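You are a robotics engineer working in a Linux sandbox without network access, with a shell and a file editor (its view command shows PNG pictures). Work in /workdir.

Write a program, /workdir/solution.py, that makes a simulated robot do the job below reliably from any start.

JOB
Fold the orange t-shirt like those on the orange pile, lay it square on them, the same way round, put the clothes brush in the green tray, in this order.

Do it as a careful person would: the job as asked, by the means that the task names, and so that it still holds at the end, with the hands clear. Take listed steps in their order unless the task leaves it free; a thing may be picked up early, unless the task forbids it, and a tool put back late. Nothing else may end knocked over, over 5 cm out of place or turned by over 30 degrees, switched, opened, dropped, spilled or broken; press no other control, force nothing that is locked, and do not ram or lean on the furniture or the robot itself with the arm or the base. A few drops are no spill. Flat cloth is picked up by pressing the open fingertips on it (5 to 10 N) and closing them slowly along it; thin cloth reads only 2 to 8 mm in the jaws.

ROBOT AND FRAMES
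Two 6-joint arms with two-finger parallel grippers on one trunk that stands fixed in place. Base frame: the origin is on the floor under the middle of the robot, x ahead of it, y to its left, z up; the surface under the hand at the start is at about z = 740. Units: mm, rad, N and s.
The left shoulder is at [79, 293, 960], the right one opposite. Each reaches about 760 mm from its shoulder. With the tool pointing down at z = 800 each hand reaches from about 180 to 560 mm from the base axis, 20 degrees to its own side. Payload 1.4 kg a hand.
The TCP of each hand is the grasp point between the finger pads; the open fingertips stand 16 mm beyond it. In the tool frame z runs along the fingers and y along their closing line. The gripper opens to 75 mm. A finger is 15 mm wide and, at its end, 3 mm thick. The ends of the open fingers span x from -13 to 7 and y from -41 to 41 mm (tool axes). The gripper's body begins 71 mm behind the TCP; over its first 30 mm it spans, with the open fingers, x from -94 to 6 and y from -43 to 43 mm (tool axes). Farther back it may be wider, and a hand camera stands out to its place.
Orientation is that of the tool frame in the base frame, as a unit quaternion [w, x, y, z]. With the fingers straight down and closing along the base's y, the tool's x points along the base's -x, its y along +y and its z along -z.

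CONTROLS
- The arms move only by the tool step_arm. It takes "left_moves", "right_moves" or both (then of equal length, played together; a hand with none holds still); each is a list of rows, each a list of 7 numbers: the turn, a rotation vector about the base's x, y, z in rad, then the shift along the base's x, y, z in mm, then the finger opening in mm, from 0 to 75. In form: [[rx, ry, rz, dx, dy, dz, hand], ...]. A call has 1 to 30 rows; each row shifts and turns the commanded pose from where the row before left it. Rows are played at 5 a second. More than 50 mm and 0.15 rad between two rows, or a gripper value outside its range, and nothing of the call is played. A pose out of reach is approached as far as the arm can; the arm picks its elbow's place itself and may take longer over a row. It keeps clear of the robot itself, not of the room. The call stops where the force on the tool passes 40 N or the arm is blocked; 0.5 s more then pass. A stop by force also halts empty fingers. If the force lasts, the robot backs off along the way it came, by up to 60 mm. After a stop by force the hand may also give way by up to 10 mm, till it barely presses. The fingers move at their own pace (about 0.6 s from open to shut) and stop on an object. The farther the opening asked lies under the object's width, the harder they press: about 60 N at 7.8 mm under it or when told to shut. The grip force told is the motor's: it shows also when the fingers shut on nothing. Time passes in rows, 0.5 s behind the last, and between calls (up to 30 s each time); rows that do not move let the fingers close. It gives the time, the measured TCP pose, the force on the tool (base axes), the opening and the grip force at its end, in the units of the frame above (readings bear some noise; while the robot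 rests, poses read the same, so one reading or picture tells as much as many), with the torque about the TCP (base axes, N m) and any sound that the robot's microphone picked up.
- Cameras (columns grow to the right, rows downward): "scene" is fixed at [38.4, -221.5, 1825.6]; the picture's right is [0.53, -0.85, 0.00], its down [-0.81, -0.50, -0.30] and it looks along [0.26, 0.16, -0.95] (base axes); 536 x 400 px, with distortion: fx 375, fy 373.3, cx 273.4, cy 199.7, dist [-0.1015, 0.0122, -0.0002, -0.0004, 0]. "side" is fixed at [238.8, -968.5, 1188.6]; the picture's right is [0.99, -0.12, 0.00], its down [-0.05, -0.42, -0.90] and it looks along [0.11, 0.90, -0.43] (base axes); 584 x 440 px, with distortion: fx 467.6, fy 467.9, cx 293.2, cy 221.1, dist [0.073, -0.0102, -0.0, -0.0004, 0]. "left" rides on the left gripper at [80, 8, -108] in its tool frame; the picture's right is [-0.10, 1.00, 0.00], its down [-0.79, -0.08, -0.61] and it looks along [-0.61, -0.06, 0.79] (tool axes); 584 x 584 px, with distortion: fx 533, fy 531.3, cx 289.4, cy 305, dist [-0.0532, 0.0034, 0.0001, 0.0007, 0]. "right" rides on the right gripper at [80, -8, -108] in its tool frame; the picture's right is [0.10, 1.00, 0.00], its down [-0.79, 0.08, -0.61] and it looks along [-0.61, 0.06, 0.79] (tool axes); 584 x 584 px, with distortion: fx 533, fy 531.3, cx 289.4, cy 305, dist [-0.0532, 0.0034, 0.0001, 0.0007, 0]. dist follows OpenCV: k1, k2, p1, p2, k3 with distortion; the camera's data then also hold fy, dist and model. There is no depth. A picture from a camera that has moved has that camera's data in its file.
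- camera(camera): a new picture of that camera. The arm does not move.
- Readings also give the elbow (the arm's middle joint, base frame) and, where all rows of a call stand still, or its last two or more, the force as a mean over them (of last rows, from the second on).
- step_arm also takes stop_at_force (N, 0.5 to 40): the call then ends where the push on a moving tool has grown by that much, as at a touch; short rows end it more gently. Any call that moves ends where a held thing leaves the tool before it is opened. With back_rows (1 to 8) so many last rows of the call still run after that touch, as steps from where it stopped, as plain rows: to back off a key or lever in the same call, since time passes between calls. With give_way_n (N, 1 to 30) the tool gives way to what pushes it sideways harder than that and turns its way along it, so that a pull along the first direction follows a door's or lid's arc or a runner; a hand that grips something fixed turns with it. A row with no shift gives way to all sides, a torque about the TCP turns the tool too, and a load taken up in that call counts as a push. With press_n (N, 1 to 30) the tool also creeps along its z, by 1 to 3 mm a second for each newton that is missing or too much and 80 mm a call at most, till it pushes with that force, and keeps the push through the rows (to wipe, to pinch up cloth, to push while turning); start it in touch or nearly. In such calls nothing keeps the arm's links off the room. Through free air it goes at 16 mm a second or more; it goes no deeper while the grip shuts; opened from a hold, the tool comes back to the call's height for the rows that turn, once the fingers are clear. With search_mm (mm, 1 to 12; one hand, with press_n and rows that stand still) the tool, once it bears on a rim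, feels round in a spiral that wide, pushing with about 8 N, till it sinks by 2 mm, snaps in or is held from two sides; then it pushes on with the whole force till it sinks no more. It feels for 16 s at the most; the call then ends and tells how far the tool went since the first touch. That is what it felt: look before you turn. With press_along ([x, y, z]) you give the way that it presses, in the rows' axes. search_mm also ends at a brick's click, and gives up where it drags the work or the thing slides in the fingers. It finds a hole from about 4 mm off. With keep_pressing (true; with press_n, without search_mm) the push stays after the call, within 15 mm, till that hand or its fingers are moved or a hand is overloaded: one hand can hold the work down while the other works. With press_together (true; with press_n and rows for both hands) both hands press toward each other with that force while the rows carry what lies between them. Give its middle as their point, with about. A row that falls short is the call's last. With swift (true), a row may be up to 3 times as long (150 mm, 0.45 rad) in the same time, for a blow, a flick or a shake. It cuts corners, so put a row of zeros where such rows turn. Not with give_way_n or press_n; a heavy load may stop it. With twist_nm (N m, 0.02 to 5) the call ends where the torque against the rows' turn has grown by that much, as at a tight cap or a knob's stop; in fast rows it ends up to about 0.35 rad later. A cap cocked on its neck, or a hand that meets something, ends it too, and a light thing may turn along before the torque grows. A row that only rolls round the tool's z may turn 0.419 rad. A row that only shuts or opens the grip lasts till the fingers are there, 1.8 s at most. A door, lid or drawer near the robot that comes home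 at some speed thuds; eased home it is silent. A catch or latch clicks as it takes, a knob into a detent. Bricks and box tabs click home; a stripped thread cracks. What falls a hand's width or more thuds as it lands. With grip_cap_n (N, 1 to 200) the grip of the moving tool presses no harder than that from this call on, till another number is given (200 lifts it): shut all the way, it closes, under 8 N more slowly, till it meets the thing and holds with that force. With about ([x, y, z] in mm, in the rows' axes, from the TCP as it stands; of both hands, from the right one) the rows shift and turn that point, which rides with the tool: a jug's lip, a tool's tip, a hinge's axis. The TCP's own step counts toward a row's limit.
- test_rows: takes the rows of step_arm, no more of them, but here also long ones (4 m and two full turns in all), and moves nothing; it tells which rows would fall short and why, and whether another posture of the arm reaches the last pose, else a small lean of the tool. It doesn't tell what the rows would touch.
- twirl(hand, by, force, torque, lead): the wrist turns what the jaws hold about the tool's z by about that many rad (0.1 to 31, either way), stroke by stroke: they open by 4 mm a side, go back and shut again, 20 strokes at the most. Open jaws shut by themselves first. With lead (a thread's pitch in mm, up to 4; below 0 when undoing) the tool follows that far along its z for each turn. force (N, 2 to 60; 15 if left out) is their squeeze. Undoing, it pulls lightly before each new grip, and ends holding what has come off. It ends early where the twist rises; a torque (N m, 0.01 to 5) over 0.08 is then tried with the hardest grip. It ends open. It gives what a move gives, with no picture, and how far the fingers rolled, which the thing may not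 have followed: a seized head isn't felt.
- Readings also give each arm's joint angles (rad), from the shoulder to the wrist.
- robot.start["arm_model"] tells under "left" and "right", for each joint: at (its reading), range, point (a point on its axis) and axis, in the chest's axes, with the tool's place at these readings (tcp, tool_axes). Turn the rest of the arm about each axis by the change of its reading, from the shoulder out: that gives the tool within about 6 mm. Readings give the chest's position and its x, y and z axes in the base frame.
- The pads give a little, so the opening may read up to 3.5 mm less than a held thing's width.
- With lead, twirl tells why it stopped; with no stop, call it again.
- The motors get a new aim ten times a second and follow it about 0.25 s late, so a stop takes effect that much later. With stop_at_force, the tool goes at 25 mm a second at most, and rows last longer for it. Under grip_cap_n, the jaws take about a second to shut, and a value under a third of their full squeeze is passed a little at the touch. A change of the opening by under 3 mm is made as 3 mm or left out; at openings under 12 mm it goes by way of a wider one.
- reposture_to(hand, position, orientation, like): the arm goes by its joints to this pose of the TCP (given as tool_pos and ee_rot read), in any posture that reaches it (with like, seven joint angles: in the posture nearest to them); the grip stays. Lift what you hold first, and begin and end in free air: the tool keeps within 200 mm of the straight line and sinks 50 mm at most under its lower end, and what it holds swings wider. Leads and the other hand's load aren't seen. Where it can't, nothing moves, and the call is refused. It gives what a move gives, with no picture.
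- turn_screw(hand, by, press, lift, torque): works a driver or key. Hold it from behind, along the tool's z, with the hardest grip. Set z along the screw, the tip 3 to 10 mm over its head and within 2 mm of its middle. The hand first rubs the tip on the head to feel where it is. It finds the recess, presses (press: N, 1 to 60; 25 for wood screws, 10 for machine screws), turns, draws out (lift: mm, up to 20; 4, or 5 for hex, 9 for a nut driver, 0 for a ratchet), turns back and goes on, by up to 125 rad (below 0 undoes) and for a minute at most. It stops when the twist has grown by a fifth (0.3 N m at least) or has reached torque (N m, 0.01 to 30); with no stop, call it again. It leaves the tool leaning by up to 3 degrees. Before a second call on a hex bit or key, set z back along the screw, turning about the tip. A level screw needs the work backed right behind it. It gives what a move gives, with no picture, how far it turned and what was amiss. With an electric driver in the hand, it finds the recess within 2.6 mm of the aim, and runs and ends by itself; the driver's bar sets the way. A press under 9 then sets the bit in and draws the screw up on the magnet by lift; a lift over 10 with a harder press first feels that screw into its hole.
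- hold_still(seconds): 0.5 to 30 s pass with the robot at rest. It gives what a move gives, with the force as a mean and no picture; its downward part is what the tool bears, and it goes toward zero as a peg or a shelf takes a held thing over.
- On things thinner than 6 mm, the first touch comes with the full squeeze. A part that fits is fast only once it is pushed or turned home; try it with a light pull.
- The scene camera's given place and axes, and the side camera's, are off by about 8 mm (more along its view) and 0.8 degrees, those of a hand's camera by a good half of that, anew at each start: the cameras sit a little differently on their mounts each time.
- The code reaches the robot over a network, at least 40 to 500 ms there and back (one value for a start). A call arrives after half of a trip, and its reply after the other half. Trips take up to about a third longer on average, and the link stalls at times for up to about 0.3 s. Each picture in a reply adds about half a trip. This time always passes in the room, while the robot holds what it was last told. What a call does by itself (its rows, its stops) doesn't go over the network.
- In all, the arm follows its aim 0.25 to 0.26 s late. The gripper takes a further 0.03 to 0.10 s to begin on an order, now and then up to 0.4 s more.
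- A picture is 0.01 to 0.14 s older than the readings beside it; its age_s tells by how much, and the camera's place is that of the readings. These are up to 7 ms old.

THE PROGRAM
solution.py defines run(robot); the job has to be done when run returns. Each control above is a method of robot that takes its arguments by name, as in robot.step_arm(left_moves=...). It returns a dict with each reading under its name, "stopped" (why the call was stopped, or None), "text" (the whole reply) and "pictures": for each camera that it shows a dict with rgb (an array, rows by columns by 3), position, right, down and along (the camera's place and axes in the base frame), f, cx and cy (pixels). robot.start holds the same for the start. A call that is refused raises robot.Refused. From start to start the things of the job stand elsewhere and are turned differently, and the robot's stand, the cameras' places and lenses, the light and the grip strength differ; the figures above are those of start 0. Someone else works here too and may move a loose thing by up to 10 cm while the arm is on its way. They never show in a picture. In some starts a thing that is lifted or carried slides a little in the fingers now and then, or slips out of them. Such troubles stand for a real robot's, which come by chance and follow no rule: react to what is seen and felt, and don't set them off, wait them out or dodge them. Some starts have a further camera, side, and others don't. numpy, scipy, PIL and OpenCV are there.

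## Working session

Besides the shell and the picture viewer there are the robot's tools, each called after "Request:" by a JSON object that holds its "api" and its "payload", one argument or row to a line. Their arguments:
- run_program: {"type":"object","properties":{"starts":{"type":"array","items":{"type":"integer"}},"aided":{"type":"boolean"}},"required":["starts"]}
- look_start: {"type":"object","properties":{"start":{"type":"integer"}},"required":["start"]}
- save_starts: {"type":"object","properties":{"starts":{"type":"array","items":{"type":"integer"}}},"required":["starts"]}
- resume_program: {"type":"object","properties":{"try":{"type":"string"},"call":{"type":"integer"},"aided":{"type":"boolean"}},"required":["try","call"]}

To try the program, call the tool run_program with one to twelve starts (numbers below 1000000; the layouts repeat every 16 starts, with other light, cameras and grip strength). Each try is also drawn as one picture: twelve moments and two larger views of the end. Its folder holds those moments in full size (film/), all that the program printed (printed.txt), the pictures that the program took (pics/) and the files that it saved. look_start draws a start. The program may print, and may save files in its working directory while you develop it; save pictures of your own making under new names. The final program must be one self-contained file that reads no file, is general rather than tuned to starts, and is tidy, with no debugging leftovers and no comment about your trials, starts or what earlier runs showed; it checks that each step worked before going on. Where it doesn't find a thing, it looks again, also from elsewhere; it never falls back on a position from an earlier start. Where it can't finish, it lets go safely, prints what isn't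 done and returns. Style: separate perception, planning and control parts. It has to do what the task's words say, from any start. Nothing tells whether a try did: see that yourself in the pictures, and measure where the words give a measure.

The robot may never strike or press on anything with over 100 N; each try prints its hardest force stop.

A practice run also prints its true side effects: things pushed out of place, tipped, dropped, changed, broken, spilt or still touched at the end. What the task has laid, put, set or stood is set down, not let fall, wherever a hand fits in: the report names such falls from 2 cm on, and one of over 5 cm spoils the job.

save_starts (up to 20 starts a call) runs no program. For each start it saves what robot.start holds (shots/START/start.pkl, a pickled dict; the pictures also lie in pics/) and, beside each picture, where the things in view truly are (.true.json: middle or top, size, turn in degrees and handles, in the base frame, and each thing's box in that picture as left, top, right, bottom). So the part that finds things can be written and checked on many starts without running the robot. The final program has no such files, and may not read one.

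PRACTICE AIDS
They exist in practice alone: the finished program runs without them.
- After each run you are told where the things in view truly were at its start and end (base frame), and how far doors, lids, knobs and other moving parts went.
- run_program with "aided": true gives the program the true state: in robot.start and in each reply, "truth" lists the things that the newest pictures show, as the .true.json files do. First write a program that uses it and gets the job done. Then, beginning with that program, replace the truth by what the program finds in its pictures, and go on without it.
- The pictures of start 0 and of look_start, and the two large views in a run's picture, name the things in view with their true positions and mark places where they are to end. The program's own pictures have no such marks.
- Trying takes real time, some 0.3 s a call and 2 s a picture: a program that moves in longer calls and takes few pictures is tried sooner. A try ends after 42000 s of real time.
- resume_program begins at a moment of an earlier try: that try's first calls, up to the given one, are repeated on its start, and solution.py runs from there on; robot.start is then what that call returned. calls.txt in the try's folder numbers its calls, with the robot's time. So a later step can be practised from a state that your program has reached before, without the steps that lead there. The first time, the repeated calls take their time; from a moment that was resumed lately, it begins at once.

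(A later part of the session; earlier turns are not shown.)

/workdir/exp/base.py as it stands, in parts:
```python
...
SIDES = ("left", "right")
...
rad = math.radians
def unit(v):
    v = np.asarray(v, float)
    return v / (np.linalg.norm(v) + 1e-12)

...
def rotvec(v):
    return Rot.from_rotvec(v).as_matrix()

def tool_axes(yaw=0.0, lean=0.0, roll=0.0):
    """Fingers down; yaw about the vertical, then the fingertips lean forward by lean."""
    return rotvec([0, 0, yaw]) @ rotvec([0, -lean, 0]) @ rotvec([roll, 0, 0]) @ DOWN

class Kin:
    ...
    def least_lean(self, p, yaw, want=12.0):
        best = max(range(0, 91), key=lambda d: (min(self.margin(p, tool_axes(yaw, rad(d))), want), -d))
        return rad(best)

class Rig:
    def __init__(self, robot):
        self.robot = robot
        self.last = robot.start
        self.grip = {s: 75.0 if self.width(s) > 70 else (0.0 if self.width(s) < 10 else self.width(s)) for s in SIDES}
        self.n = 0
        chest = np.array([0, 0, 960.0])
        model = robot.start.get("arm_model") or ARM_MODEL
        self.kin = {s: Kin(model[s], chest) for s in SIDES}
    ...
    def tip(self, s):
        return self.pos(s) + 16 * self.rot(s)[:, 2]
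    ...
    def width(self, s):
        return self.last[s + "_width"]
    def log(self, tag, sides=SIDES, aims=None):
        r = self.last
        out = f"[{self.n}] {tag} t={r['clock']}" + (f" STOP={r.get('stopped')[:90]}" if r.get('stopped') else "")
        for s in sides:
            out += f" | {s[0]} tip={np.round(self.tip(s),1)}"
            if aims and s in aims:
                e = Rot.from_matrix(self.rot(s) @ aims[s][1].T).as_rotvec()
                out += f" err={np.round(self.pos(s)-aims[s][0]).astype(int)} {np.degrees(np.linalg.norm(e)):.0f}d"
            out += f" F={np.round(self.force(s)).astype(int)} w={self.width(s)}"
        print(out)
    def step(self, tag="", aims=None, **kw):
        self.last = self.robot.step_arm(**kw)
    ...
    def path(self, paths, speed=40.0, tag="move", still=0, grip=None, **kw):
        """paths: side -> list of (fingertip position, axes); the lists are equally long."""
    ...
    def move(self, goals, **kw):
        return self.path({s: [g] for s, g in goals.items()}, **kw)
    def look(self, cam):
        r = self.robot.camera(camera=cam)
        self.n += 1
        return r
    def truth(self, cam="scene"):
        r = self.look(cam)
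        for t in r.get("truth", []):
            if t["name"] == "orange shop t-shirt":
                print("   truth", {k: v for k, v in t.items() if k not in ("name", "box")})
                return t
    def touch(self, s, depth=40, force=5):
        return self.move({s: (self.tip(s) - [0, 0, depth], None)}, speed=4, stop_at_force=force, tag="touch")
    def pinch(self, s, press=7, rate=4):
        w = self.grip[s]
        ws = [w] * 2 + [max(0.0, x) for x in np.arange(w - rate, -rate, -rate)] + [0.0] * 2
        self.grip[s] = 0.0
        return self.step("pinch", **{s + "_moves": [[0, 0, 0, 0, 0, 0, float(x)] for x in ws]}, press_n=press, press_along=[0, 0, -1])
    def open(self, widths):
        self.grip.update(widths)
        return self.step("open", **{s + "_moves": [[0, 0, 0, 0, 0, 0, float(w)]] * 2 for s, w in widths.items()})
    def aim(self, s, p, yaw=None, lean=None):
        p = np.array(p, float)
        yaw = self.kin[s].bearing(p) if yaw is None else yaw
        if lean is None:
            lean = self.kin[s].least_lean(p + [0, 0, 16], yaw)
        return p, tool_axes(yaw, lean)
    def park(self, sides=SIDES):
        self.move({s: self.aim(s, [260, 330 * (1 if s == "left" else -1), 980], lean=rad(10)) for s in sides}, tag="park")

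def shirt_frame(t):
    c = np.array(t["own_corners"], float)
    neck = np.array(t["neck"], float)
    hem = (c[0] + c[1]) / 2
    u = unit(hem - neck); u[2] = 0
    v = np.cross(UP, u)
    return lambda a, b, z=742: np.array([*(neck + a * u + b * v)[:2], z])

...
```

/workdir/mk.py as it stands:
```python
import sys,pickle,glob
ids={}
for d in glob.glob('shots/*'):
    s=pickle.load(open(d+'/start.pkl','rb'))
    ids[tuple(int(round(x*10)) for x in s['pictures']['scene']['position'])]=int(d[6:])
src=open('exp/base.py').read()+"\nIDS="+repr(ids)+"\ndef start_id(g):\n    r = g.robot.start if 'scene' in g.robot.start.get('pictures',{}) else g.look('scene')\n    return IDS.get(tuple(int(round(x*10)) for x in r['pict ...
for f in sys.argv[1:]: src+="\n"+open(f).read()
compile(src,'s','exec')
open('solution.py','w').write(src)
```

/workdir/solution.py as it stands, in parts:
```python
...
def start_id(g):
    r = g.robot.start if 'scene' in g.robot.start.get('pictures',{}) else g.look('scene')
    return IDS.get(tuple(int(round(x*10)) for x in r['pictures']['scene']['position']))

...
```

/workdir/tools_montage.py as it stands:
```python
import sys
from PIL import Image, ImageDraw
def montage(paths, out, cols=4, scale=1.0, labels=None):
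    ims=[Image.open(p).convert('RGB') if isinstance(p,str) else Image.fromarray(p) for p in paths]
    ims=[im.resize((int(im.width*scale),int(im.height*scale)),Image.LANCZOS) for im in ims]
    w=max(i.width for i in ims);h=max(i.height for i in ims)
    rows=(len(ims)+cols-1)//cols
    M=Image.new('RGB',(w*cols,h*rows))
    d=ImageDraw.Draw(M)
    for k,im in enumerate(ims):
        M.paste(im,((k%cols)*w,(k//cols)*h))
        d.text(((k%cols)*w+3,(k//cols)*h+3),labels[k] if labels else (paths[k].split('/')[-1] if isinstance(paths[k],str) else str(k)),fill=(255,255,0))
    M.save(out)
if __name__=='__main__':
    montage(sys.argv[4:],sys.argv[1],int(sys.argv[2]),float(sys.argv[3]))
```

Request:
{"api": "run_program", "payload": {
  "starts": [8,24,40,56,72,88,104,120,136,152,168,184],
  "aided": true
}}

```text
start 8: the program ran to its end; ended at 23 s after 12 calls; force stops 0; side effects: none; picture: runs/006_start8/film.png
truly, at the start (base frame, mm): orange shop t-shirt middle [412.0, 35.0, 742.0], its own corners (two of the hem, then the upper outer ends) [[622.0, -109.0, 742.0], [612.0, 192.0, 743.0], [303.0, 261.0, 743.0], [319.0, -199.0, 743.0]], the middle of its top edge [232.0, 29.0, 742.0], 100% lying open; clothes brush middle [251.0, 339.0, 755.0], turned 148.0 degrees; green tray top [355.0, -495.0, 744.0], turned -90.0 degrees; folded orange t-shirt middle [333.0, -319.0, 770.0], turned -93.0 degrees; folded orange t-shirt middle [338.0, -326.0, 750.0], turned -96.0 degrees; green tray middle [355.0, -495.0, 750.0], turned -90.0 degrees
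truly, at the end (base frame, mm): orange shop t-shirt middle [421.0, 33.0, 743.0], its own corners (two of the hem, then the upper outer ends) [[627.0, -111.0, 742.0], [622.0, 182.0, 742.0], [312.0, 259.0, 743.0], [345.0, -183.0, 756.0]], the middle of its top edge [244.0, 26.0, 742.0], 100% lying open; clothes brush middle [251.0, 339.0, 755.0], turned 148.0 degrees; green tray top [355.0, -495.0, 744.0], turned -90.0 degrees; folded orange t-shirt middle [333.0, -319.0, 770.0], turned -93.0 degrees; folded orange t-shirt middle [338.0, -326.0, 750.0], turned -96.0 degrees; folded blue t-shirt middle [697.0, 401.0, 769.0], turned -89.0 degrees; folded blue t-shirt middle [705.0, 392.0, 749.0], turned -91.0 degrees; folded grey t-shirt middle [697.0, -459.0, 769.0], turned -89.0 degrees; folded grey t-shirt middle [705.0, -468.0, 749.0], turned -91.0 degrees; green tray middle [355.0, -495.0, 750.0], turned -90.0 degrees
20 | 7 | left 749.3 747.4 0.0 9.2 | right 742.5 742.6 4.4 3.1 | 0.0 | 0.7
   !! reach right move -66

start 24: the program ran to its end; ended at 24 s after 12 calls; force stops 0; side effects: none; picture: runs/006_start24/film.png
truly, at the start (base frame, mm): orange shop t-shirt middle [412.0, 35.0, 742.0], its own corners (two of the hem, then the upper outer ends) [[622.0, -109.0, 742.0], [612.0, 192.0, 743.0], [303.0, 261.0, 743.0], [319.0, -199.0, 743.0]], the middle of its top edge [232.0, 29.0, 742.0], 100% lying open; clothes brush middle [251.0, 339.0, 755.0], turned 148.0 degrees; green tray top [355.0, -495.0, 744.0], turned -90.0 degrees; folded orange t-shirt middle [333.0, -319.0, 770.0], turned -93.0 degrees; folded orange t-shirt middle [338.0, -326.0, 750.0], turned -96.0 degrees; green tray middle [355.0, -495.0, 750.0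], turned -90.0 degrees
truly, at the end (base frame, mm): orange shop t-shirt middle [419.0, 31.0, 743.0], its own corners (two of the hem, then the upper outer ends) [[630.0, -109.0, 742.0], [616.0, 185.0, 742.0], [306.0, 252.0, 742.0], [315.0, -176.0, 743.0]], the middle of its top edge [242.0, 19.0, 742.0], 100% lying open; clothes brush middle [251.0, 339.0, 755.0], turned 148.0 degrees; green tray top [355.0, -495.0, 744.0], turned -90.0 degrees; folded orange t-shirt middle [333.0, -319.0, 770.0], turned -93.0 degrees; folded orange t-shirt middle [338.0, -326.0, 750.0], turned -96.0 degrees; folded blue t-shirt middle [697.0, 401.0, 769.0], turned -89.0 degrees; folded blue t-shirt middle [705.0, 392.0, 749.0], turned -91.0 degrees; folded grey t-shirt middle [697.0, -459.0, 769.0], turned -89.0 degrees; folded grey t-shirt middle [705.0, -468.0, 749.0], turned -91.0 degrees; green tray middle [355.0, -495.0, 750.0], turned -90.0 degrees
30 | 7 | left 758.7 747.2 0.0 9.9 | right 742.7 741.4 2.3 9.9 | 0.0 | 2.3
   !! reach right move -66

start 40: the program ran to its end; ended at 34 s after 12 calls; force stops 0; side effects: shop tee is still touched; picture: runs/006_start40/film.png
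truly, at the start (base frame, mm): orange shop t-shirt middle [412.0, 35.0, 742.0], its own corners (two of the hem, then the upper outer ends) [[622.0, -109.0, 742.0], [612.0, 192.0, 743.0], [303.0, 261.0, 743.0], [319.0, -199.0, 743.0]], the middle of its top edge [232.0, 29.0, 742.0], 100% lying open; clothes brush middle [251.0, 339.0, 755.0], turned 148.0 degrees; green tray top [355.0, -495.0, 744.0], turned -90.0 degrees; folded orange t-shirt middle [333.0, -319.0, 770.0], turned -93.0 degrees; folded orange t-shirt middle [338.0, -326.0, 750.0], turned -96.0 degrees; green tray middle [355.0, -495.0, 750.0], turned -90.0 degrees
truly, at the end (base frame, mm): orange shop t-shirt middle [419.0, 32.0, 754.0], its own corners (two of the hem, then the upper outer ends) [[628.0, -42.0, 742.0], [573.0, 65.0, 754.0], [312.0, 252.0, 742.0], [349.0, -194.0, 749.0]], the middle of its top edge [249.0, 16.0, 742.0], 87% lying open; clothes brush middle [251.0, 339.0, 755.0], turned 148.0 degrees; green tray top [355.0, -495.0, 744.0], turned -90.0 degrees; folded orange t-shirt middle [333.0, -319.0, 770.0], turned -93.0 degrees; folded orange t-shirt middle [338.0, -326.0, 750.0], turned -96.0 degrees; folded blue t-shirt middle [697.0, 401.0, 769.0], turned -89.0 degrees; folded blue t-shirt middle [705.0, 392.0, 749.0], turned -91.0 degrees; folded grey t-shirt middle [697.0, -459.0, 769.0], turned -89.0 degrees; folded grey t-shirt middle [705.0, -468.0, 749.0], turned -91.0 degrees; green tray middle [355.0, -495.0, 750.0], turned -90.0 degrees
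45 | 7 | left 757.1 747.2 2.9 9.0 | right 742.6 741.6 3.6 9.1 | 2.9 | 3.6
   !! reach right move -66

start 56: the program ran to its end; ended at 27 s after 12 calls; force stops 0; side effects: shop tee is still touched; picture: runs/006_start56/film.png
truly, at the start (base frame, mm): orange shop t-shirt middle [412.0, 35.0, 742.0], its own corners (two of the hem, then the upper outer ends) [[622.0, -109.0, 742.0], [612.0, 192.0, 743.0], [303.0, 261.0, 743.0], [319.0, -199.0, 743.0]], the middle of its top edge [232.0, 29.0, 742.0], 100% lying open; clothes brush middle [251.0, 339.0, 755.0], turned 148.0 degrees; green tray top [355.0, -495.0, 744.0], turned -90.0 degrees; folded orange t-shirt middle [333.0, -319.0, 770.0], turned -93.0 degrees; folded orange t-shirt middle [338.0, -326.0, 750.0], turned -96.0 degrees; green tray middle [355.0, -495.0, 750.0], turned -90.0 degrees
truly, at the end (base frame, mm): orange shop t-shirt middle [423.0, 30.0, 756.0], its own corners (two of the hem, then the upper outer ends) [[638.0, -38.0, 742.0], [585.0, 78.0, 762.0], [310.0, 243.0, 743.0], [346.0, -176.0, 741.0]], the middle of its top edge [255.0, 6.0, 742.0], 84% lying open; clothes brush middle [251.0, 339.0, 755.0], turned 148.0 degrees; green tray top [355.0, -495.0, 744.0], turned -90.0 degrees; folded orange t-shirt middle [333.0, -319.0, 770.0], turned -93.0 degrees; folded orange t-shirt middle [338.0, -326.0, 750.0], turned -96.0 degrees; folded blue t-shirt middle [697.0, 401.0, 769.0], turned -89.0 degrees; folded blue t-shirt middle [705.0, 392.0, 749.0], turned -91.0 degrees; folded grey t-shirt middle [697.0, -459.0, 769.0], turned -89.0 degrees; folded grey t-shirt middle [705.0, -468.0, 749.0], turned -91.0 degrees; green tray middle [355.0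, -495.0, 750.0], turned -90.0 degrees
60 | 7 | left 755.5 747.5 3.6 9.8 | right 742.9 741.4 4.0 8.7 | 3.6 | 4.0
   !! reach right move -66

start 72: the program ran to its end; ended at 22 s after 12 calls; force stops 0; side effects: shop tee is still touched; picture: runs/006_start72/film.png
truly, at the start (base frame, mm): orange shop t-shirt middle [412.0, 35.0, 742.0], its own corners (two of the hem, then the upper outer ends) [[622.0, -109.0, 742.0], [612.0, 192.0, 743.0], [303.0, 261.0, 743.0], [319.0, -199.0, 743.0]], the middle of its top edge [232.0, 29.0, 742.0], 100% lying open; clothes brush middle [251.0, 339.0, 755.0], turned 148.0 degrees; green tray top [355.0, -495.0, 744.0], turned -90.0 degrees; folded orange t-shirt middle [333.0, -319.0, 770.0], turned -93.0 degrees; folded orange t-shirt middle [338.0, -326.0, 750.0], turned -96.0 degrees; green tray middle [355.0, -495.0, 750.0], turned -90.0 degrees; folded grey t-shirt middle [697.0, -459.0, 769.0], turned -89.0 degrees
truly, at the end (base frame, mm): orange shop t-shirt middle [417.0, 33.0, 748.0], its own corners (two of the hem, then the upper outer ends) [[620.0, -54.0, 744.0], [593.0, 125.0, 755.0], [308.0, 256.0, 742.0], [333.0, -197.0, 751.0]], the middle of its top edge [243.0, 22.0, 742.0], 98% lying open; clothes brush middle [251.0, 339.0, 755.0], turned 148.0 degrees; green tray top [355.0, -495.0, 744.0], turned -90.0 degrees; folded orange t-shirt middle [333.0, -319.0, 770.0], turned -93.0 degrees; folded orange t-shirt middle [338.0, -326.0, 750.0], turned -96.0 degrees; folded blue t-shirt middle [697.0, 401.0, 769.0], turned -89.0 degrees; folded blue t-shirt middle [705.0, 392.0, 749.0], turned -91.0 degrees; folded grey t-shirt middle [697.0, -459.0, 769.0], turned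 -89.0 degrees; folded grey t-shirt middle [705.0, -468.0, 749.0], turned -91.0 degrees; green tray middle [355.0, -495.0, 750.0], turned -90.0 degrees
30 | 4 | left 755.6 748.2 1.5 5.5 | right 742.7 741.9 2.2 6.4 | 1.5 | 2.2
   !! reach right move -66

start 88: the program ran to its end; ended at 24 s after 12 calls; force stops 0; side effects: shop tee is still touched; picture: runs/006_start88/film.png
truly, at the start (base frame, mm): orange shop t-shirt middle [412.0, 35.0, 742.0], its own corners (two of the hem, then the upper outer ends) [[622.0, -109.0, 742.0], [612.0, 192.0, 743.0], [303.0, 261.0, 743.0], [319.0, -199.0, 743.0]], the middle of its top edge [232.0, 29.0, 742.0], 100% lying open; clothes brush middle [251.0, 339.0, 755.0], turned 148.0 degrees; green tray top [355.0, -495.0, 744.0], turned -90.0 degrees; folded orange t-shirt middle [333.0, -319.0, 770.0], turned -93.0 degrees; folded orange t-shirt middle [338.0, -326.0, 750.0], turned -96.0 degrees; green tray middle [355.0, -495.0, 750.0], turned -90.0 degrees; folded blue t-shirt middle [697.0, 401.0, 769.0], turned -89.0 degrees; folded blue t-shirt middle [705.0, 392.0, 749.0], turned -91.0 degrees
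truly, at the end (base frame, mm): orange shop t-shirt middle [416.0, 37.0, 753.0], its own corners (two of the hem, then the upper outer ends) [[625.0, -49.0, 742.0], [585.0, 86.0, 748.0], [314.0, 260.0, 742.0], [333.0, -184.0, 745.0]], the middle of its top edge [246.0, 26.0, 742.0], 89% lying open; clothes brush middle [251.0, 339.0, 755.0], turned 148.0 degrees; green tray top [355.0, -495.0, 744.0], turned -90.0 degrees; folded orange t-shirt middle [333.0, -319.0, 770.0], turned -93.0 degrees; folded orange t-shirt middle [338.0, -326.0, 750.0], turned -96.0 degrees; folded blue t-shirt middle [697.0, 401.0, 769.0], turned -89.0 degrees; folded blue t-shirt middle [705.0, 392.0, 749.0], turned -91.0 degrees; folded grey t-shirt middle [697.0, -459.0, 769.0], turned -89.0 degrees; folded grey t-shirt middle [705.0, -468.0, 749.0], turned -91.0 degrees; green tray middle [355.0, -495.0, 750.0], turned -90.0 degrees
30 | 12 | left 756.0 746.4 2.3 14.0 | right 742.7 740.7 2.3 14.6 | 2.1 | 2.2
   !! reach right move -66

start 104: the program ran to its end; ended at 26 s after 12 calls; force stops 0; side effects: shop tee is still touched; picture: runs/006_start104/film.png
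truly, at the start (base frame, mm): orange shop t-shirt middle [412.0, 35.0, 742.0], its own corners (two of the hem, then the upper outer ends) [[622.0, -109.0, 742.0], [612.0, 192.0, 743.0], [303.0, 261.0, 743.0], [319.0, -199.0, 743.0]], the middle of its top edge [232.0, 29.0, 742.0], 100% lying open; clothes brush middle [251.0, 339.0, 755.0], turned 148.0 degrees; green tray top [355.0, -495.0, 744.0], turned -90.0 degrees; folded orange t-shirt middle [333.0, -319.0, 770.0], turned -93.0 degrees; folded orange t-shirt middle [338.0, -326.0, 750.0], turned -96.0 degrees; green tray middle [355.0, -495.0, 750.0], turned -90.0 degrees
truly, at the end (base frame, mm): orange shop t-shirt middle [429.0, 34.0, 755.0], its own corners (two of the hem, then the upper outer ends) [[641.0, -46.0, 742.0], [563.0, 65.0, 748.0], [327.0, 254.0, 742.0], [352.0, -189.0, 741.0]], the middle of its top edge [260.0, 20.0, 742.0], 86% lying open; clothes brush middle [251.0, 339.0, 755.0], turned 148.0 degrees; green tray top [355.0, -495.0, 744.0], turned -90.0 degrees; folded orange t-shirt middle [333.0, -319.0, 770.0], turned -93.0 degrees; folded orange t-shirt middle [338.0, -326.0, 750.0], turned -96.0 degrees; folded blue t-shirt middle [697.0, 401.0, 769.0], turned -89.0 degrees; folded blue t-shirt middle [705.0, 392.0, 749.0], turned -91.0 degrees; folded grey t-shirt middle [697.0, -459.0, 769.0], turned -89.0 degrees; folded grey t-shirt middle [705.0, -468.0, 749.0], turned -91.0 degrees; green tray middle [355.0, -495.0, 750.0], turned -90.0 degrees
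45 | 12 | left 749.5 746.2 3.0 14.7 | right 742.8 740.8 3.0 14.8 | 3.0 | 3.0
   !! reach right move -66

start 120: the program ran to its end; ended at 27 s after 12 calls; force stops 0; side effects: shop tee is still touched; picture: runs/006_start120/film.png
truly, at the start (base frame, mm): orange shop t-shirt middle [412.0, 35.0, 742.0], its own corners (two of the hem, then the upper outer ends) [[622.0, -109.0, 742.0], [612.0, 192.0, 743.0], [303.0, 261.0, 743.0], [319.0, -199.0, 743.0]], the middle of its top edge [232.0, 29.0, 742.0], 100% lying open; clothes brush middle [251.0, 339.0, 755.0], turned 148.0 degrees; green tray top [355.0, -495.0, 744.0], turned -90.0 degrees; folded orange t-shirt middle [333.0, -319.0, 770.0], turned -93.0 degrees; folded orange t-shirt middle [338.0, -326.0, 750.0], turned -96.0 degrees; green tray middle [355.0, -495.0, 750.0], turned -90.0 degrees
truly, at the end (base frame, mm): orange shop t-shirt middle [424.0, 35.0, 753.0], its own corners (two of the hem, then the upper outer ends) [[632.0, -54.0, 742.0], [590.0, 81.0, 742.0], [321.0, 257.0, 742.0], [334.0, -177.0, 741.0]], the middle of its top edge [253.0, 24.0, 742.0], 88% lying open; clothes brush middle [251.0, 339.0, 755.0], turned 148.0 degrees; green tray top [355.0, -495.0, 744.0], turned -90.0 degrees; folded orange t-shirt middle [333.0, -319.0, 770.0], turned -93.0 degrees; folded orange t-shirt middle [338.0, -326.0, 750.0], turned -96.0 degrees; folded blue t-shirt middle [697.0, 401.0, 769.0], turned -89.0 degrees; folded blue t-shirt middle [705.0, 392.0, 749.0], turned -91.0 degrees; folded grey t-shirt middle [697.0, -459.0, 769.0], turned -89.0 degrees; folded grey t-shirt middle [705.0, -468.0, 749.0], turned -91.0 degrees; green tray middle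 [355.0, -495.0, 750.0], turned -90.0 degrees
30 | 20 | left 752.5 744.3 3.6 21.8 | right 742.8 740.0 2.2 22.1 | 3.6 | 1.8
   !! reach right move -66

start 136: the program ran to its end; ended at 22 s after 12 calls; force stops 0; side effects: shop tee is still touched; picture: runs/006_start136/film.png
truly, at the start (base frame, mm): orange shop t-shirt middle [412.0, 35.0, 742.0], its own corners (two of the hem, then the upper outer ends) [[622.0, -109.0, 742.0], [612.0, 192.0, 743.0], [303.0, 261.0, 743.0], [319.0, -199.0, 743.0]], the middle of its top edge [232.0, 29.0, 742.0], 100% lying open; clothes brush middle [251.0, 339.0, 755.0], turned 148.0 degrees; green tray top [355.0, -495.0, 744.0], turned -90.0 degrees; folded orange t-shirt middle [333.0, -319.0, 770.0], turned -93.0 degrees; folded orange t-shirt middle [338.0, -326.0, 750.0], turned -96.0 degrees; green tray middle [355.0, -495.0, 750.0], turned -90.0 degrees
truly, at the end (base frame, mm): orange shop t-shirt middle [432.0, 38.0, 756.0], its own corners (two of the hem, then the upper outer ends) [[642.0, -43.0, 742.0], [578.0, 55.0, 752.0], [331.0, 260.0, 742.0], [340.0, -168.0, 745.0]], the middle of its top edge [262.0, 26.0, 742.0], 85% lying open; clothes brush middle [251.0, 339.0, 755.0], turned 148.0 degrees; green tray top [355.0, -495.0, 744.0], turned -90.0 degrees; folded orange t-shirt middle [333.0, -319.0, 770.0], turned -93.0 degrees; folded orange t-shirt middle [338.0, -326.0, 750.0], turned -96.0 degrees; folded blue t-shirt middle [697.0, 401.0, 769.0], turned -89.0 degrees; folded blue t-shirt middle [705.0, 392.0, 749.0], turned -91.0 degrees; folded grey t-shirt middle [697.0, -459.0, 769.0], turned -89.0 degrees; folded grey t-shirt middle [705.0, -468.0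, 749.0], turned -91.0 degrees; green tray middle [355.0, -495.0, 750.0], turned -90.0 degrees
45 | 20 | left 751.6 744.5 3.3 21.0 | right 742.7 742.1 31.2 4.8 | 3.1 | 3.3
   !! reach right move -66

start 152: the program ran to its end; ended at 29 s after 12 calls; force stops 0; side effects: shop tee is still touched; picture: runs/006_start152/film.png
truly, at the start (base frame, mm): orange shop t-shirt middle [412.0, 35.0, 742.0], its own corners (two of the hem, then the upper outer ends) [[622.0, -109.0, 742.0], [612.0, 192.0, 743.0], [303.0, 261.0, 743.0], [319.0, -199.0, 743.0]], the middle of its top edge [232.0, 29.0, 742.0], 100% lying open; clothes brush middle [251.0, 339.0, 755.0], turned 148.0 degrees; green tray top [355.0, -495.0, 744.0], turned -90.0 degrees; folded orange t-shirt middle [333.0, -319.0, 770.0], turned -93.0 degrees; folded orange t-shirt middle [338.0, -326.0, 750.0], turned -96.0 degrees; green tray middle [355.0, -495.0, 750.0], turned -90.0 degrees
truly, at the end (base frame, mm): orange shop t-shirt middle [433.0, 32.0, 759.0], its own corners (two of the hem, then the upper outer ends) [[646.0, -15.0, 742.0], [560.0, 85.0, 766.0], [319.0, 238.0, 743.0], [361.0, -169.0, 744.0]], the middle of its top edge [267.0, 1.0, 742.0], 81% lying open; clothes brush middle [251.0, 339.0, 755.0], turned 148.0 degrees; green tray top [355.0, -495.0, 744.0], turned -90.0 degrees; folded orange t-shirt middle [333.0, -319.0, 770.0], turned -93.0 degrees; folded orange t-shirt middle [338.0, -326.0, 750.0], turned -96.0 degrees; folded blue t-shirt middle [697.0, 401.0, 769.0], turned -89.0 degrees; folded blue t-shirt middle [705.0, 392.0, 749.0], turned -91.0 degrees; folded grey t-shirt middle [697.0, -459.0, 769.0], turned -89.0 degrees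; folded grey t-shirt middle [705.0, -468.0, 749.0], turned -91.0 degrees; green tray middle [355.0, -495.0, 750.0], turned -90.0 degrees
75 | 10 | left 750.1 746.5 4.8 12.6 | right 742.7 742.3 9.6 3.5 | 4.8 | 3.6
   !! reach right move -66

start 168: the program ran to its end; ended at 21 s after 12 calls; force stops 0; side effects: shop tee is still touched; picture: runs/006_start168/film.png
truly, at the start (base frame, mm): orange shop t-shirt middle [412.0, 35.0, 742.0], its own corners (two of the hem, then the upper outer ends) [[622.0, -109.0, 742.0], [612.0, 192.0, 743.0], [303.0, 261.0, 743.0], [319.0, -199.0, 743.0]], the middle of its top edge [232.0, 29.0, 742.0], 100% lying open; clothes brush middle [251.0, 339.0, 755.0], turned 148.0 degrees; green tray top [355.0, -495.0, 744.0], turned -90.0 degrees; folded orange t-shirt middle [333.0, -319.0, 770.0], turned -93.0 degrees; folded orange t-shirt middle [338.0, -326.0, 750.0], turned -96.0 degrees; green tray middle [355.0, -495.0, 750.0], turned -90.0 degrees
truly, at the end (base frame, mm): orange shop t-shirt middle [423.0, 35.0, 748.0], its own corners (two of the hem, then the upper outer ends) [[623.0, -61.0, 745.0], [603.0, 113.0, 756.0], [325.0, 262.0, 742.0], [321.0, -179.0, 748.0]], the middle of its top edge [249.0, 30.0, 742.0], 97% lying open; clothes brush middle [251.0, 339.0, 755.0], turned 148.0 degrees; green tray top [355.0, -495.0, 744.0], turned -90.0 degrees; folded orange t-shirt middle [333.0, -319.0, 770.0], turned -93.0 degrees; folded orange t-shirt middle [338.0, -326.0, 750.0], turned -96.0 degrees; folded blue t-shirt middle [697.0, 401.0, 769.0], turned -89.0 degrees; folded blue t-shirt middle [705.0, 392.0, 749.0], turned -91.0 degrees; folded grey t-shirt middle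 [697.0, -459.0, 769.0], turned -89.0 degrees; folded grey t-shirt middle [705.0, -468.0, 749.0], turned -91.0 degrees; green tray middle [355.0, -495.0, 750.0], turned -90.0 degrees
20 | 15 | left 751.0 745.6 1.7 16.5 | right 742.7 742.3 4.0 4.6 | 1.7 | 1.5
   !! reach right move -65

start 184: the program ran to its end; ended at 30 s after 12 calls; force stops 0; side effects: shop tee is still touched; picture: runs/006_start184/film.png
truly, at the start (base frame, mm): orange shop t-shirt middle [412.0, 35.0, 742.0], its own corners (two of the hem, then the upper outer ends) [[622.0, -109.0, 742.0], [612.0, 192.0, 743.0], [303.0, 261.0, 743.0], [319.0, -199.0, 743.0]], the middle of its top edge [232.0, 29.0, 742.0], 100% lying open; clothes brush middle [251.0, 339.0, 755.0], turned 148.0 degrees; green tray top [355.0, -495.0, 744.0], turned -90.0 degrees; folded orange t-shirt middle [333.0, -319.0, 770.0], turned -93.0 degrees; folded orange t-shirt middle [338.0, -326.0, 750.0], turned -96.0 degrees; green tray middle [355.0, -495.0, 750.0], turned -90.0 degrees
truly, at the end (base frame, mm): orange shop t-shirt middle [433.0, 31.0, 756.0], its own corners (two of the hem, then the upper outer ends) [[648.0, -34.0, 742.0], [572.0, 58.0, 754.0], [321.0, 243.0, 742.0], [367.0, -171.0, 741.0]], the middle of its top edge [264.0, 8.0, 742.0], 83% lying open; clothes brush middle [251.0, 339.0, 755.0], turned 148.0 degrees; green tray top [355.0, -495.0, 744.0], turned -90.0 degrees; folded orange t-shirt middle [333.0, -319.0, 770.0], turned -93.0 degrees; folded orange t-shirt middle [338.0, -326.0, 750.0], turned -96.0 degrees; folded blue t-shirt middle [697.0, 401.0, 769.0], turned -89.0 degrees; folded blue t-shirt middle [705.0, 392.0, 749.0], turned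 -91.0 degrees; folded grey t-shirt middle [697.0, -459.0, 769.0], turned -89.0 degrees; folded grey t-shirt middle [705.0, -468.0, 749.0], turned -91.0 degrees; green tray middle [355.0, -495.0, 750.0], turned -90.0 degrees
60 | 15 | left 749.4 745.7 3.8 15.9 | right 742.8 740.7 3.8 16.4 | 3.8 | 3.8
   !! reach right move -66
```

```bash
cd /workdir; python3 -c "
from tools_montage import montage
import glob
from PIL import Image
import numpy as np
V=[(20,7),(30,7),(45,7),(60,7),(30,4),(30,12),(45,12),(30,20),(45,20),(75,10),(20,15),(60,15)]
ims=[sorted(glob.glob(f'runs/006_start{8+16*k}/pics/*right.png'))[-1] for k in range(12)]
montage([np.array(Image.open(i).convert('RGB').crop((0,0,584,440))) for i in ims],'tmp/a.png',4,0.68,[str(v) for v in V])
"
```

```text
(no output)
```

View /workdir/tmp/a.png

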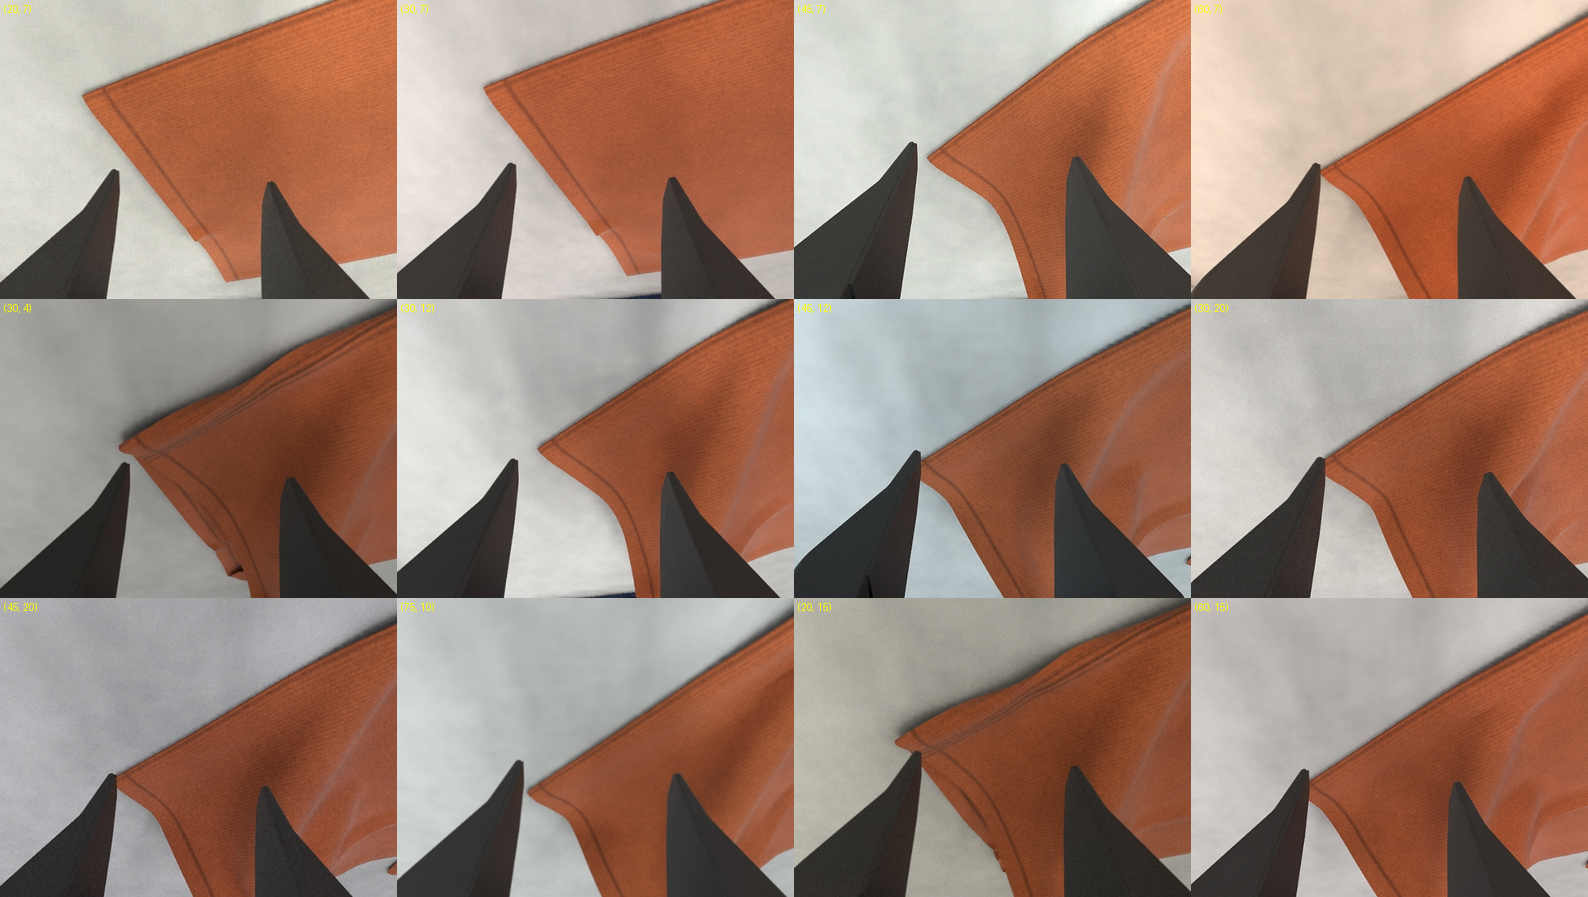

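```bash
cd /workdir
python3 - <<'E'
s=open('exp/base.py').read()
s=s.replace('''        print(out)
    def step''','''        notes = [l for l in r["text"].split("\\n") if not l.startswith(("clock", "left_", "right_", "chest", "left joints", "right joints", "stopped in", "truth")) and l.strip()]
        if notes:
            out += "\\n      NOTE " + " / ".join(notes)[:400]
        self.logfile.write(out + "\\n"); self.logfile.flush()
    def step''')
s=s.replace('''        self.n = 0
''','''        self.n = 0
        self.logfile = open("log.txt", "a")
''')
s+='''
def grab(g, goals, opening=45, press=9):
    g.path({s: [g.aim(s, p + [0, 0, 60], lean=l, yaw=y), g.aim(s, p + [0, 0, 14], lean=l, yaw=y)] for s, (p, y, l) in goals.items()}, grip={s: opening for s in goals}, tag="approach")
    for s in goals:
        g.touch(s)
        g.pinch(s, press, 5)
    print("grab", [g.width(s) for s in goals], end=" ")

def release(g, sides=SIDES, opening=30, away=(0, 0, 90)):
    g.open({s: opening for s in sides})
    g.move({s: (g.tip(s) + away, None) for s in sides}, speed=30)

def shirt_truth(g):
    ts = g.robot.start.get("truth") or g.look("scene")["truth"]
    return [t for t in ts if t["name"] == "orange shop t-shirt"][0]
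'''
s=s.replace('''                print("   truth", {k: v for k, v in t.items() if k not in ("name", "box")})''','''                self.logfile.write(str(t) + "\\n")''')
open('exp/base.py','w').write(s)
E
cat > exp/e4.py <<'E'
def fold_under(g, P, sign, hands, yaw, lean, h=160, opening=45, over=0, roll=0):
    grab(g, {s: (P(hands[s], sign * 90), yaw[s], lean[s]) for s in SIDES}, opening)
    def arc(s, th, r=0):
        p = P(hands[s], sign * (90 - h + (h + over * (r > 0)) * math.cos(th)), 742 + h * math.sin(th))
        return p, rotvec(unit(P(1, 0) - P(0, 0)) * (-sign) * roll * r * math.cos(th)) @ tool_axes(yaw[s], lean[s] + (th / 8 if hands[s] > 200 else 0))
    g.path({s: [arc(s, rad(d)) for d in range(15, 91, 15)] for s in SIDES}, speed=25, still=3)
    g.look("side"); g.look("scene")
    g.path({s: [arc(s, rad(d), 1) for d in [80, 70, 60, 50, 40, 30, 20, 10, 4]] for s in SIDES}, speed=15)
    release(g)

def run(robot):
    g = Rig(robot)
    P = shirt_frame(shirt_truth(g))
    k = start_id(g) // 16
    if k < 4:
        h, opening, over, roll = [(165, 45, 0, 0), (165, 45, 15, rad(35)), (190, 45, 25, 0), (165, 35, 10, 0)][k]
        fold_under(g, P, 1, {"left": 360, "right": 32}, {"left": rad(-15), "right": rad(25)}, {"left": rad(33), "right": rad(12)}, h, opening, over, roll)
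        g.look("right")
        g.park(); g.truth()
        fold_under(g, P, -1, {"right": 360, "left": 32}, {"right": rad(20), "left": rad(-25)}, {"right": rad(37), "left": rad(12)}, h, opening, over, roll)
    else:
        A, B, shift = [((330, 125), (40, -110), (0, -20)), ((230, 125), (40, -110), (0, -20)), ((330, 0), (70, 0), (0, -20)), ((250, 125), (120, -125), (0, 0))][k - 4]
        pts = {"left": P(*A), "right": P(*B)}
        c = P(190, 0)
        yaw = {"left": rad(-45), "right": rad(-10)}
        grab(g, {s: (pts[s], yaw[s], g.kin[s].least_lean(pts[s] + [0, 0, 16], yaw[s])) for s in SIDES})
        def at(s, f):
            p = c + rotvec([0, 0, rad(88) * f]) @ (pts[s] - c) + np.array([*shift, 0]) * f + [0, 0, 8]
            return g.aim(s, p, yaw[s] + rad(88) * f)
        g.path({s: [at(s, f / 10) for f in range(0, 11)] for s in SIDES}, speed=15)
        release(g)
    g.park(); g.truth()
    g.look("side")
E
python3 mk.py exp/e4.py
```

```text
(no output)
```

Request:
{"api": "run_program", "payload": {
  "starts": [0,16,32,48,64,80,96,112],
  "aided": true
}}

```text
start 0: the program ran to its end; ended at 62 s after 28 calls; force stops 0; side effects: none; picture: runs/007_start0/film.png
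truly, at the start (base frame, mm): orange shop t-shirt middle [462.0, 35.0, 742.0], its own corners (two of the hem, then the upper outer ends) [[672.0, -109.0, 742.0], [662.0, 192.0, 743.0], [353.0, 261.0, 743.0], [369.0, -199.0, 743.0]], the middle of its top edge [282.0, 29.0, 742.0], 100% lying open; clothes brush middle [363.0, 385.0, 755.0], turned -51.0 degrees; green tray top [405.0, -495.0, 744.0], turned -90.0 degrees; folded orange t-shirt middle [377.0, -326.0, 770.0], turned -76.0 degrees; folded orange t-shirt middle [384.0, -327.0, 750.0], turned -78.0 degrees
truly, at the end (base frame, mm): orange shop t-shirt middle [434.0, 66.0, 749.0], its own corners (two of the hem, then the upper outer ends) [[625.0, 36.0, 745.0], [641.0, 157.0, 742.0], [339.0, 254.0, 741.0], [349.0, -24.0, 741.0]], the middle of its top edge [266.0, 60.0, 762.0], 64% lying open; clothes brush middle [363.0, 385.0, 755.0], turned -51.0 degrees; green tray top [405.0, -495.0, 744.0], turned -90.0 degrees; folded orange t-shirt middle [377.0, -326.0, 770.0], turned -76.0 degrees; folded orange t-shirt middle [384.0, -327.0, 750.0], turned -78.0 degrees; green tray middle [405.0, -495.0, 750.0], turned -90.0 degrees
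grab [44.9, 0.0]    !! reach left move -24
   !! reach left move -13
   !! reach left move -38
grab [3.1, 1.7]    !! reach right move -46
   !! reach right move -34
   !! reach right move -33

start 16: the program ran to its end; ended at 52 s after 28 calls; force stops 0; side effects: none; picture: runs/007_start16/film.png
truly, at the start (base frame, mm): orange shop t-shirt middle [462.0, 35.0, 742.0], its own corners (two of the hem, then the upper outer ends) [[672.0, -109.0, 742.0], [662.0, 192.0, 743.0], [353.0, 261.0, 743.0], [369.0, -199.0, 743.0]], the middle of its top edge [282.0, 29.0, 742.0], 100% lying open; clothes brush middle [363.0, 385.0, 755.0], turned -51.0 degrees; green tray top [405.0, -495.0, 744.0], turned -90.0 degrees; folded orange t-shirt middle [377.0, -326.0, 770.0], turned -76.0 degrees; folded orange t-shirt middle [384.0, -327.0, 750.0], turned -78.0 degrees
truly, at the end (base frame, mm): orange shop t-shirt middle [440.0, 62.0, 749.0], its own corners (two of the hem, then the upper outer ends) [[644.0, 23.0, 743.0], [639.0, 162.0, 743.0], [336.0, 242.0, 741.0], [333.0, -3.0, 741.0]], the middle of its top edge [278.0, 61.0, 748.0], 62% lying open; clothes brush middle [363.0, 385.0, 755.0], turned -51.0 degrees; green tray top [405.0, -495.0, 744.0], turned -90.0 degrees; folded orange t-shirt middle [377.0, -326.0, 770.0], turned -76.0 degrees; folded orange t-shirt middle [384.0, -327.0, 750.0], turned -78.0 degrees; green tray middle [405.0, -495.0, 750.0], turned -90.0 degrees
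grab [44.9, 0.0]    !! reach left move -24
   !! reach right move -95
   !! reach left move -17
   !! reach right move -19
grab [3.8, 3.8]    !! reach right move -46
   !! reach left move -62
   !! reach right move -20
   !! reach right move -33

start 32: the program ran to its end; ended at 55 s after 29 calls; force stops 0; side effects: none; picture: runs/007_start32/film.png
truly, at the start (base frame, mm): orange shop t-shirt middle [462.0, 35.0, 742.0], its own corners (two of the hem, then the upper outer ends) [[672.0, -109.0, 742.0], [662.0, 192.0, 743.0], [353.0, 261.0, 743.0], [369.0, -199.0, 743.0]], the middle of its top edge [282.0, 29.0, 742.0], 100% lying open; clothes brush middle [363.0, 385.0, 755.0], turned -51.0 degrees; green tray top [405.0, -495.0, 744.0], turned -90.0 degrees; folded orange t-shirt middle [377.0, -326.0, 770.0], turned -76.0 degrees; folded orange t-shirt middle [384.0, -327.0, 750.0], turned -78.0 degrees
truly, at the end (base frame, mm): orange shop t-shirt middle [521.0, 27.0, 747.0], its own corners (two of the hem, then the upper outer ends) [[694.0, -75.0, 742.0], [712.0, 69.0, 742.0], [522.0, 230.0, 742.0], [385.0, -164.0, 742.0]], the middle of its top edge [346.0, 76.0, 742.0], 80% lying open; clothes brush middle [363.0, 385.0, 755.0], turned -51.0 degrees; green tray top [405.0, -495.0, 744.0], turned -90.0 degrees; folded orange t-shirt middle [377.0, -326.0, 770.0], turned -76.0 degrees; folded orange t-shirt middle [384.0, -327.0, 750.0], turned -78.0 degrees; green tray middle [405.0, -495.0, 750.0], turned -90.0 degrees
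grab [3.9, 0.0]    !! reach left move -46
   !! reach left move -30
   !! reach left move -40
grab [0.0, 0.0]    !! reach right move -68
   !! reach right move -51
   !! reach right move -33

start 48: the program ran to its end; ended at 60 s after 28 calls; force stops 0; side effects: none; picture: runs/007_start48/film.png
truly, at the start (base frame, mm): orange shop t-shirt middle [462.0, 35.0, 742.0], its own corners (two of the hem, then the upper outer ends) [[672.0, -109.0, 742.0], [662.0, 192.0, 743.0], [353.0, 261.0, 743.0], [369.0, -199.0, 743.0]], the middle of its top edge [282.0, 29.0, 742.0], 100% lying open; clothes brush middle [363.0, 385.0, 755.0], turned -51.0 degrees; green tray top [405.0, -495.0, 744.0], turned -90.0 degrees; folded orange t-shirt middle [377.0, -326.0, 770.0], turned -76.0 degrees; folded orange t-shirt middle [384.0, -327.0, 750.0], turned -78.0 degrees; green tray middle [405.0, -495.0, 750.0], turned -90.0 degrees
truly, at the end (base frame, mm): orange shop t-shirt middle [491.0, 11.0, 747.0], its own corners (two of the hem, then the upper outer ends) [[679.0, -101.0, 742.0], [662.0, 54.0, 750.0], [498.0, 195.0, 743.0], [370.0, -178.0, 742.0]], the middle of its top edge [313.0, 54.0, 742.0], 77% lying open; clothes brush middle [363.0, 385.0, 755.0], turned -51.0 degrees; green tray top [405.0, -495.0, 744.0], turned -90.0 degrees; folded orange t-shirt middle [377.0, -326.0, 770.0], turned -76.0 degrees; folded orange t-shirt middle [384.0, -327.0, 750.0], turned -78.0 degrees; green tray middle [405.0, -495.0, 750.0], turned -90.0 degrees
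grab [2.5, 0.0]    !! reach left move -24
   !! reach left move -12
   !! reach left move -38
grab [0.0, 0.0]    !! reach right move -46
   !! reach right move -33
   !! reach right move -33

start 64: the program ran to its end; ended at 34 s after 11 calls; force stops 0; side effects: none; picture: runs/007_start64/film.png
truly, at the start (base frame, mm): orange shop t-shirt middle [462.0, 35.0, 742.0], its own corners (two of the hem, then the upper outer ends) [[672.0, -109.0, 742.0], [662.0, 192.0, 743.0], [353.0, 261.0, 743.0], [369.0, -199.0, 743.0]], the middle of its top edge [282.0, 29.0, 742.0], 100% lying open; clothes brush middle [363.0, 385.0, 755.0], turned -51.0 degrees; green tray top [405.0, -495.0, 744.0], turned -90.0 degrees; folded orange t-shirt middle [377.0, -326.0, 770.0], turned -76.0 degrees; folded orange t-shirt middle [384.0, -327.0, 750.0], turned -78.0 degrees
truly, at the end (base frame, mm): orange shop t-shirt middle [470.0, 11.0, 743.0], its own corners (two of the hem, then the upper outer ends) [[621.0, 206.0, 748.0], [328.0, 199.0, 750.0], [248.0, -77.0, 742.0], [671.0, -114.0, 742.0]], the middle of its top edge [476.0, -164.0, 742.0], 98% lying open; clothes brush middle [363.0, 385.0, 755.0], turned -51.0 degrees; green tray top [405.0, -495.0, 744.0], turned -90.0 degrees; folded orange t-shirt middle [377.0, -326.0, 770.0], turned -76.0 degrees; folded orange t-shirt middle [384.0, -327.0, 750.0], turned -78.0 degrees; green tray middle [405.0, -495.0, 750.0], turned -90.0 degrees
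grab [3.6, 2.8]

start 80: the program ran to its end; ended at 31 s after 11 calls; force stops 0; side effects: none; picture: runs/007_start80/film.png
truly, at the start (base frame, mm): orange shop t-shirt middle [462.0, 35.0, 742.0], its own corners (two of the hem, then the upper outer ends) [[672.0, -109.0, 742.0], [662.0, 192.0, 743.0], [353.0, 261.0, 743.0], [369.0, -199.0, 743.0]], the middle of its top edge [282.0, 29.0, 742.0], 100% lying open; clothes brush middle [363.0, 385.0, 755.0], turned -51.0 degrees; green tray top [405.0, -495.0, 744.0], turned -90.0 degrees; folded orange t-shirt middle [377.0, -326.0, 770.0], turned -76.0 degrees; folded orange t-shirt middle [384.0, -327.0, 750.0], turned -78.0 degrees
truly, at the end (base frame, mm): orange shop t-shirt middle [471.0, -16.0, 746.0], its own corners (two of the hem, then the upper outer ends) [[657.0, 82.0, 744.0], [380.0, 200.0, 742.0], [246.0, -83.0, 742.0], [633.0, -147.0, 742.0]], the middle of its top edge [473.0, -164.0, 742.0], 84% lying open; clothes brush middle [363.0, 385.0, 755.0], turned -51.0 degrees; green tray top [405.0, -495.0, 744.0], turned -90.0 degrees; folded orange t-shirt middle [377.0, -326.0, 770.0], turned -76.0 degrees; folded orange t-shirt middle [384.0, -327.0, 750.0], turned -78.0 degrees; green tray middle [405.0, -495.0, 750.0], turned -90.0 degrees
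grab [2.7, 4.1]

start 96: the program ran to its end; ended at 26 s after 11 calls; force stops 0; side effects: none; picture: runs/007_start96/film.png
truly, at the start (base frame, mm): orange shop t-shirt middle [462.0, 35.0, 742.0], its own corners (two of the hem, then the upper outer ends) [[672.0, -109.0, 742.0], [662.0, 192.0, 743.0], [353.0, 261.0, 743.0], [369.0, -199.0, 743.0]], the middle of its top edge [282.0, 29.0, 742.0], 100% lying open; clothes brush middle [363.0, 385.0, 755.0], turned -51.0 degrees; green tray top [405.0, -495.0, 744.0], turned -90.0 degrees; folded orange t-shirt middle [377.0, -326.0, 770.0], turned -76.0 degrees; folded orange t-shirt middle [384.0, -327.0, 750.0], turned -78.0 degrees
truly, at the end (base frame, mm): orange shop t-shirt middle [483.0, 26.0, 746.0], its own corners (two of the hem, then the upper outer ends) [[623.0, 214.0, 742.0], [420.0, 239.0, 742.0], [271.0, -44.0, 742.0], [670.0, -104.0, 742.0]], the middle of its top edge [473.0, -136.0, 756.0], 84% lying open; clothes brush middle [363.0, 385.0, 755.0], turned -51.0 degrees; green tray top [405.0, -495.0, 744.0], turned -90.0 degrees; folded orange t-shirt middle [377.0, -326.0, 770.0], turned -76.0 degrees; folded orange t-shirt middle [384.0, -327.0, 750.0], turned -78.0 degrees; green tray middle [405.0, -495.0, 750.0], turned -90.0 degrees
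grab [2.4, 3.1]

start 112: the program ran to its end; ended at 44 s after 11 calls; force stops 0; side effects: none; picture: runs/007_start112/film.png
truly, at the start (base frame, mm): orange shop t-shirt middle [462.0, 35.0, 742.0], its own corners (two of the hem, then the upper outer ends) [[672.0, -109.0, 742.0], [662.0, 192.0, 743.0], [353.0, 261.0, 743.0], [369.0, -199.0, 743.0]], the middle of its top edge [282.0, 29.0, 742.0], 100% lying open; clothes brush middle [363.0, 385.0, 755.0], turned -51.0 degrees; green tray top [405.0, -495.0, 744.0], turned -90.0 degrees; folded orange t-shirt middle [377.0, -326.0, 770.0], turned -76.0 degrees; folded orange t-shirt middle [384.0, -327.0, 750.0], turned -78.0 degrees; green tray middle [405.0, -495.0, 750.0], turned -90.0 degrees
truly, at the end (base frame, mm): orange shop t-shirt middle [468.0, 31.0, 744.0], its own corners (two of the hem, then the upper outer ends) [[632.0, 203.0, 747.0], [333.0, 224.0, 742.0], [241.0, -45.0, 747.0], [673.0, -65.0, 741.0]], the middle of its top edge [463.0, -138.0, 742.0], 94% lying open; clothes brush middle [363.0, 385.0, 755.0], turned -51.0 degrees; green tray top [405.0, -495.0, 744.0], turned -90.0 degrees; folded orange t-shirt middle [377.0, -326.0, 770.0], turned -76.0 degrees; folded orange t-shirt middle [384.0, -327.0, 750.0], turned -78.0 degrees; green tray middle [405.0, -495.0, 750.0], turned -90.0 degrees
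grab [3.2, 3.8]
```

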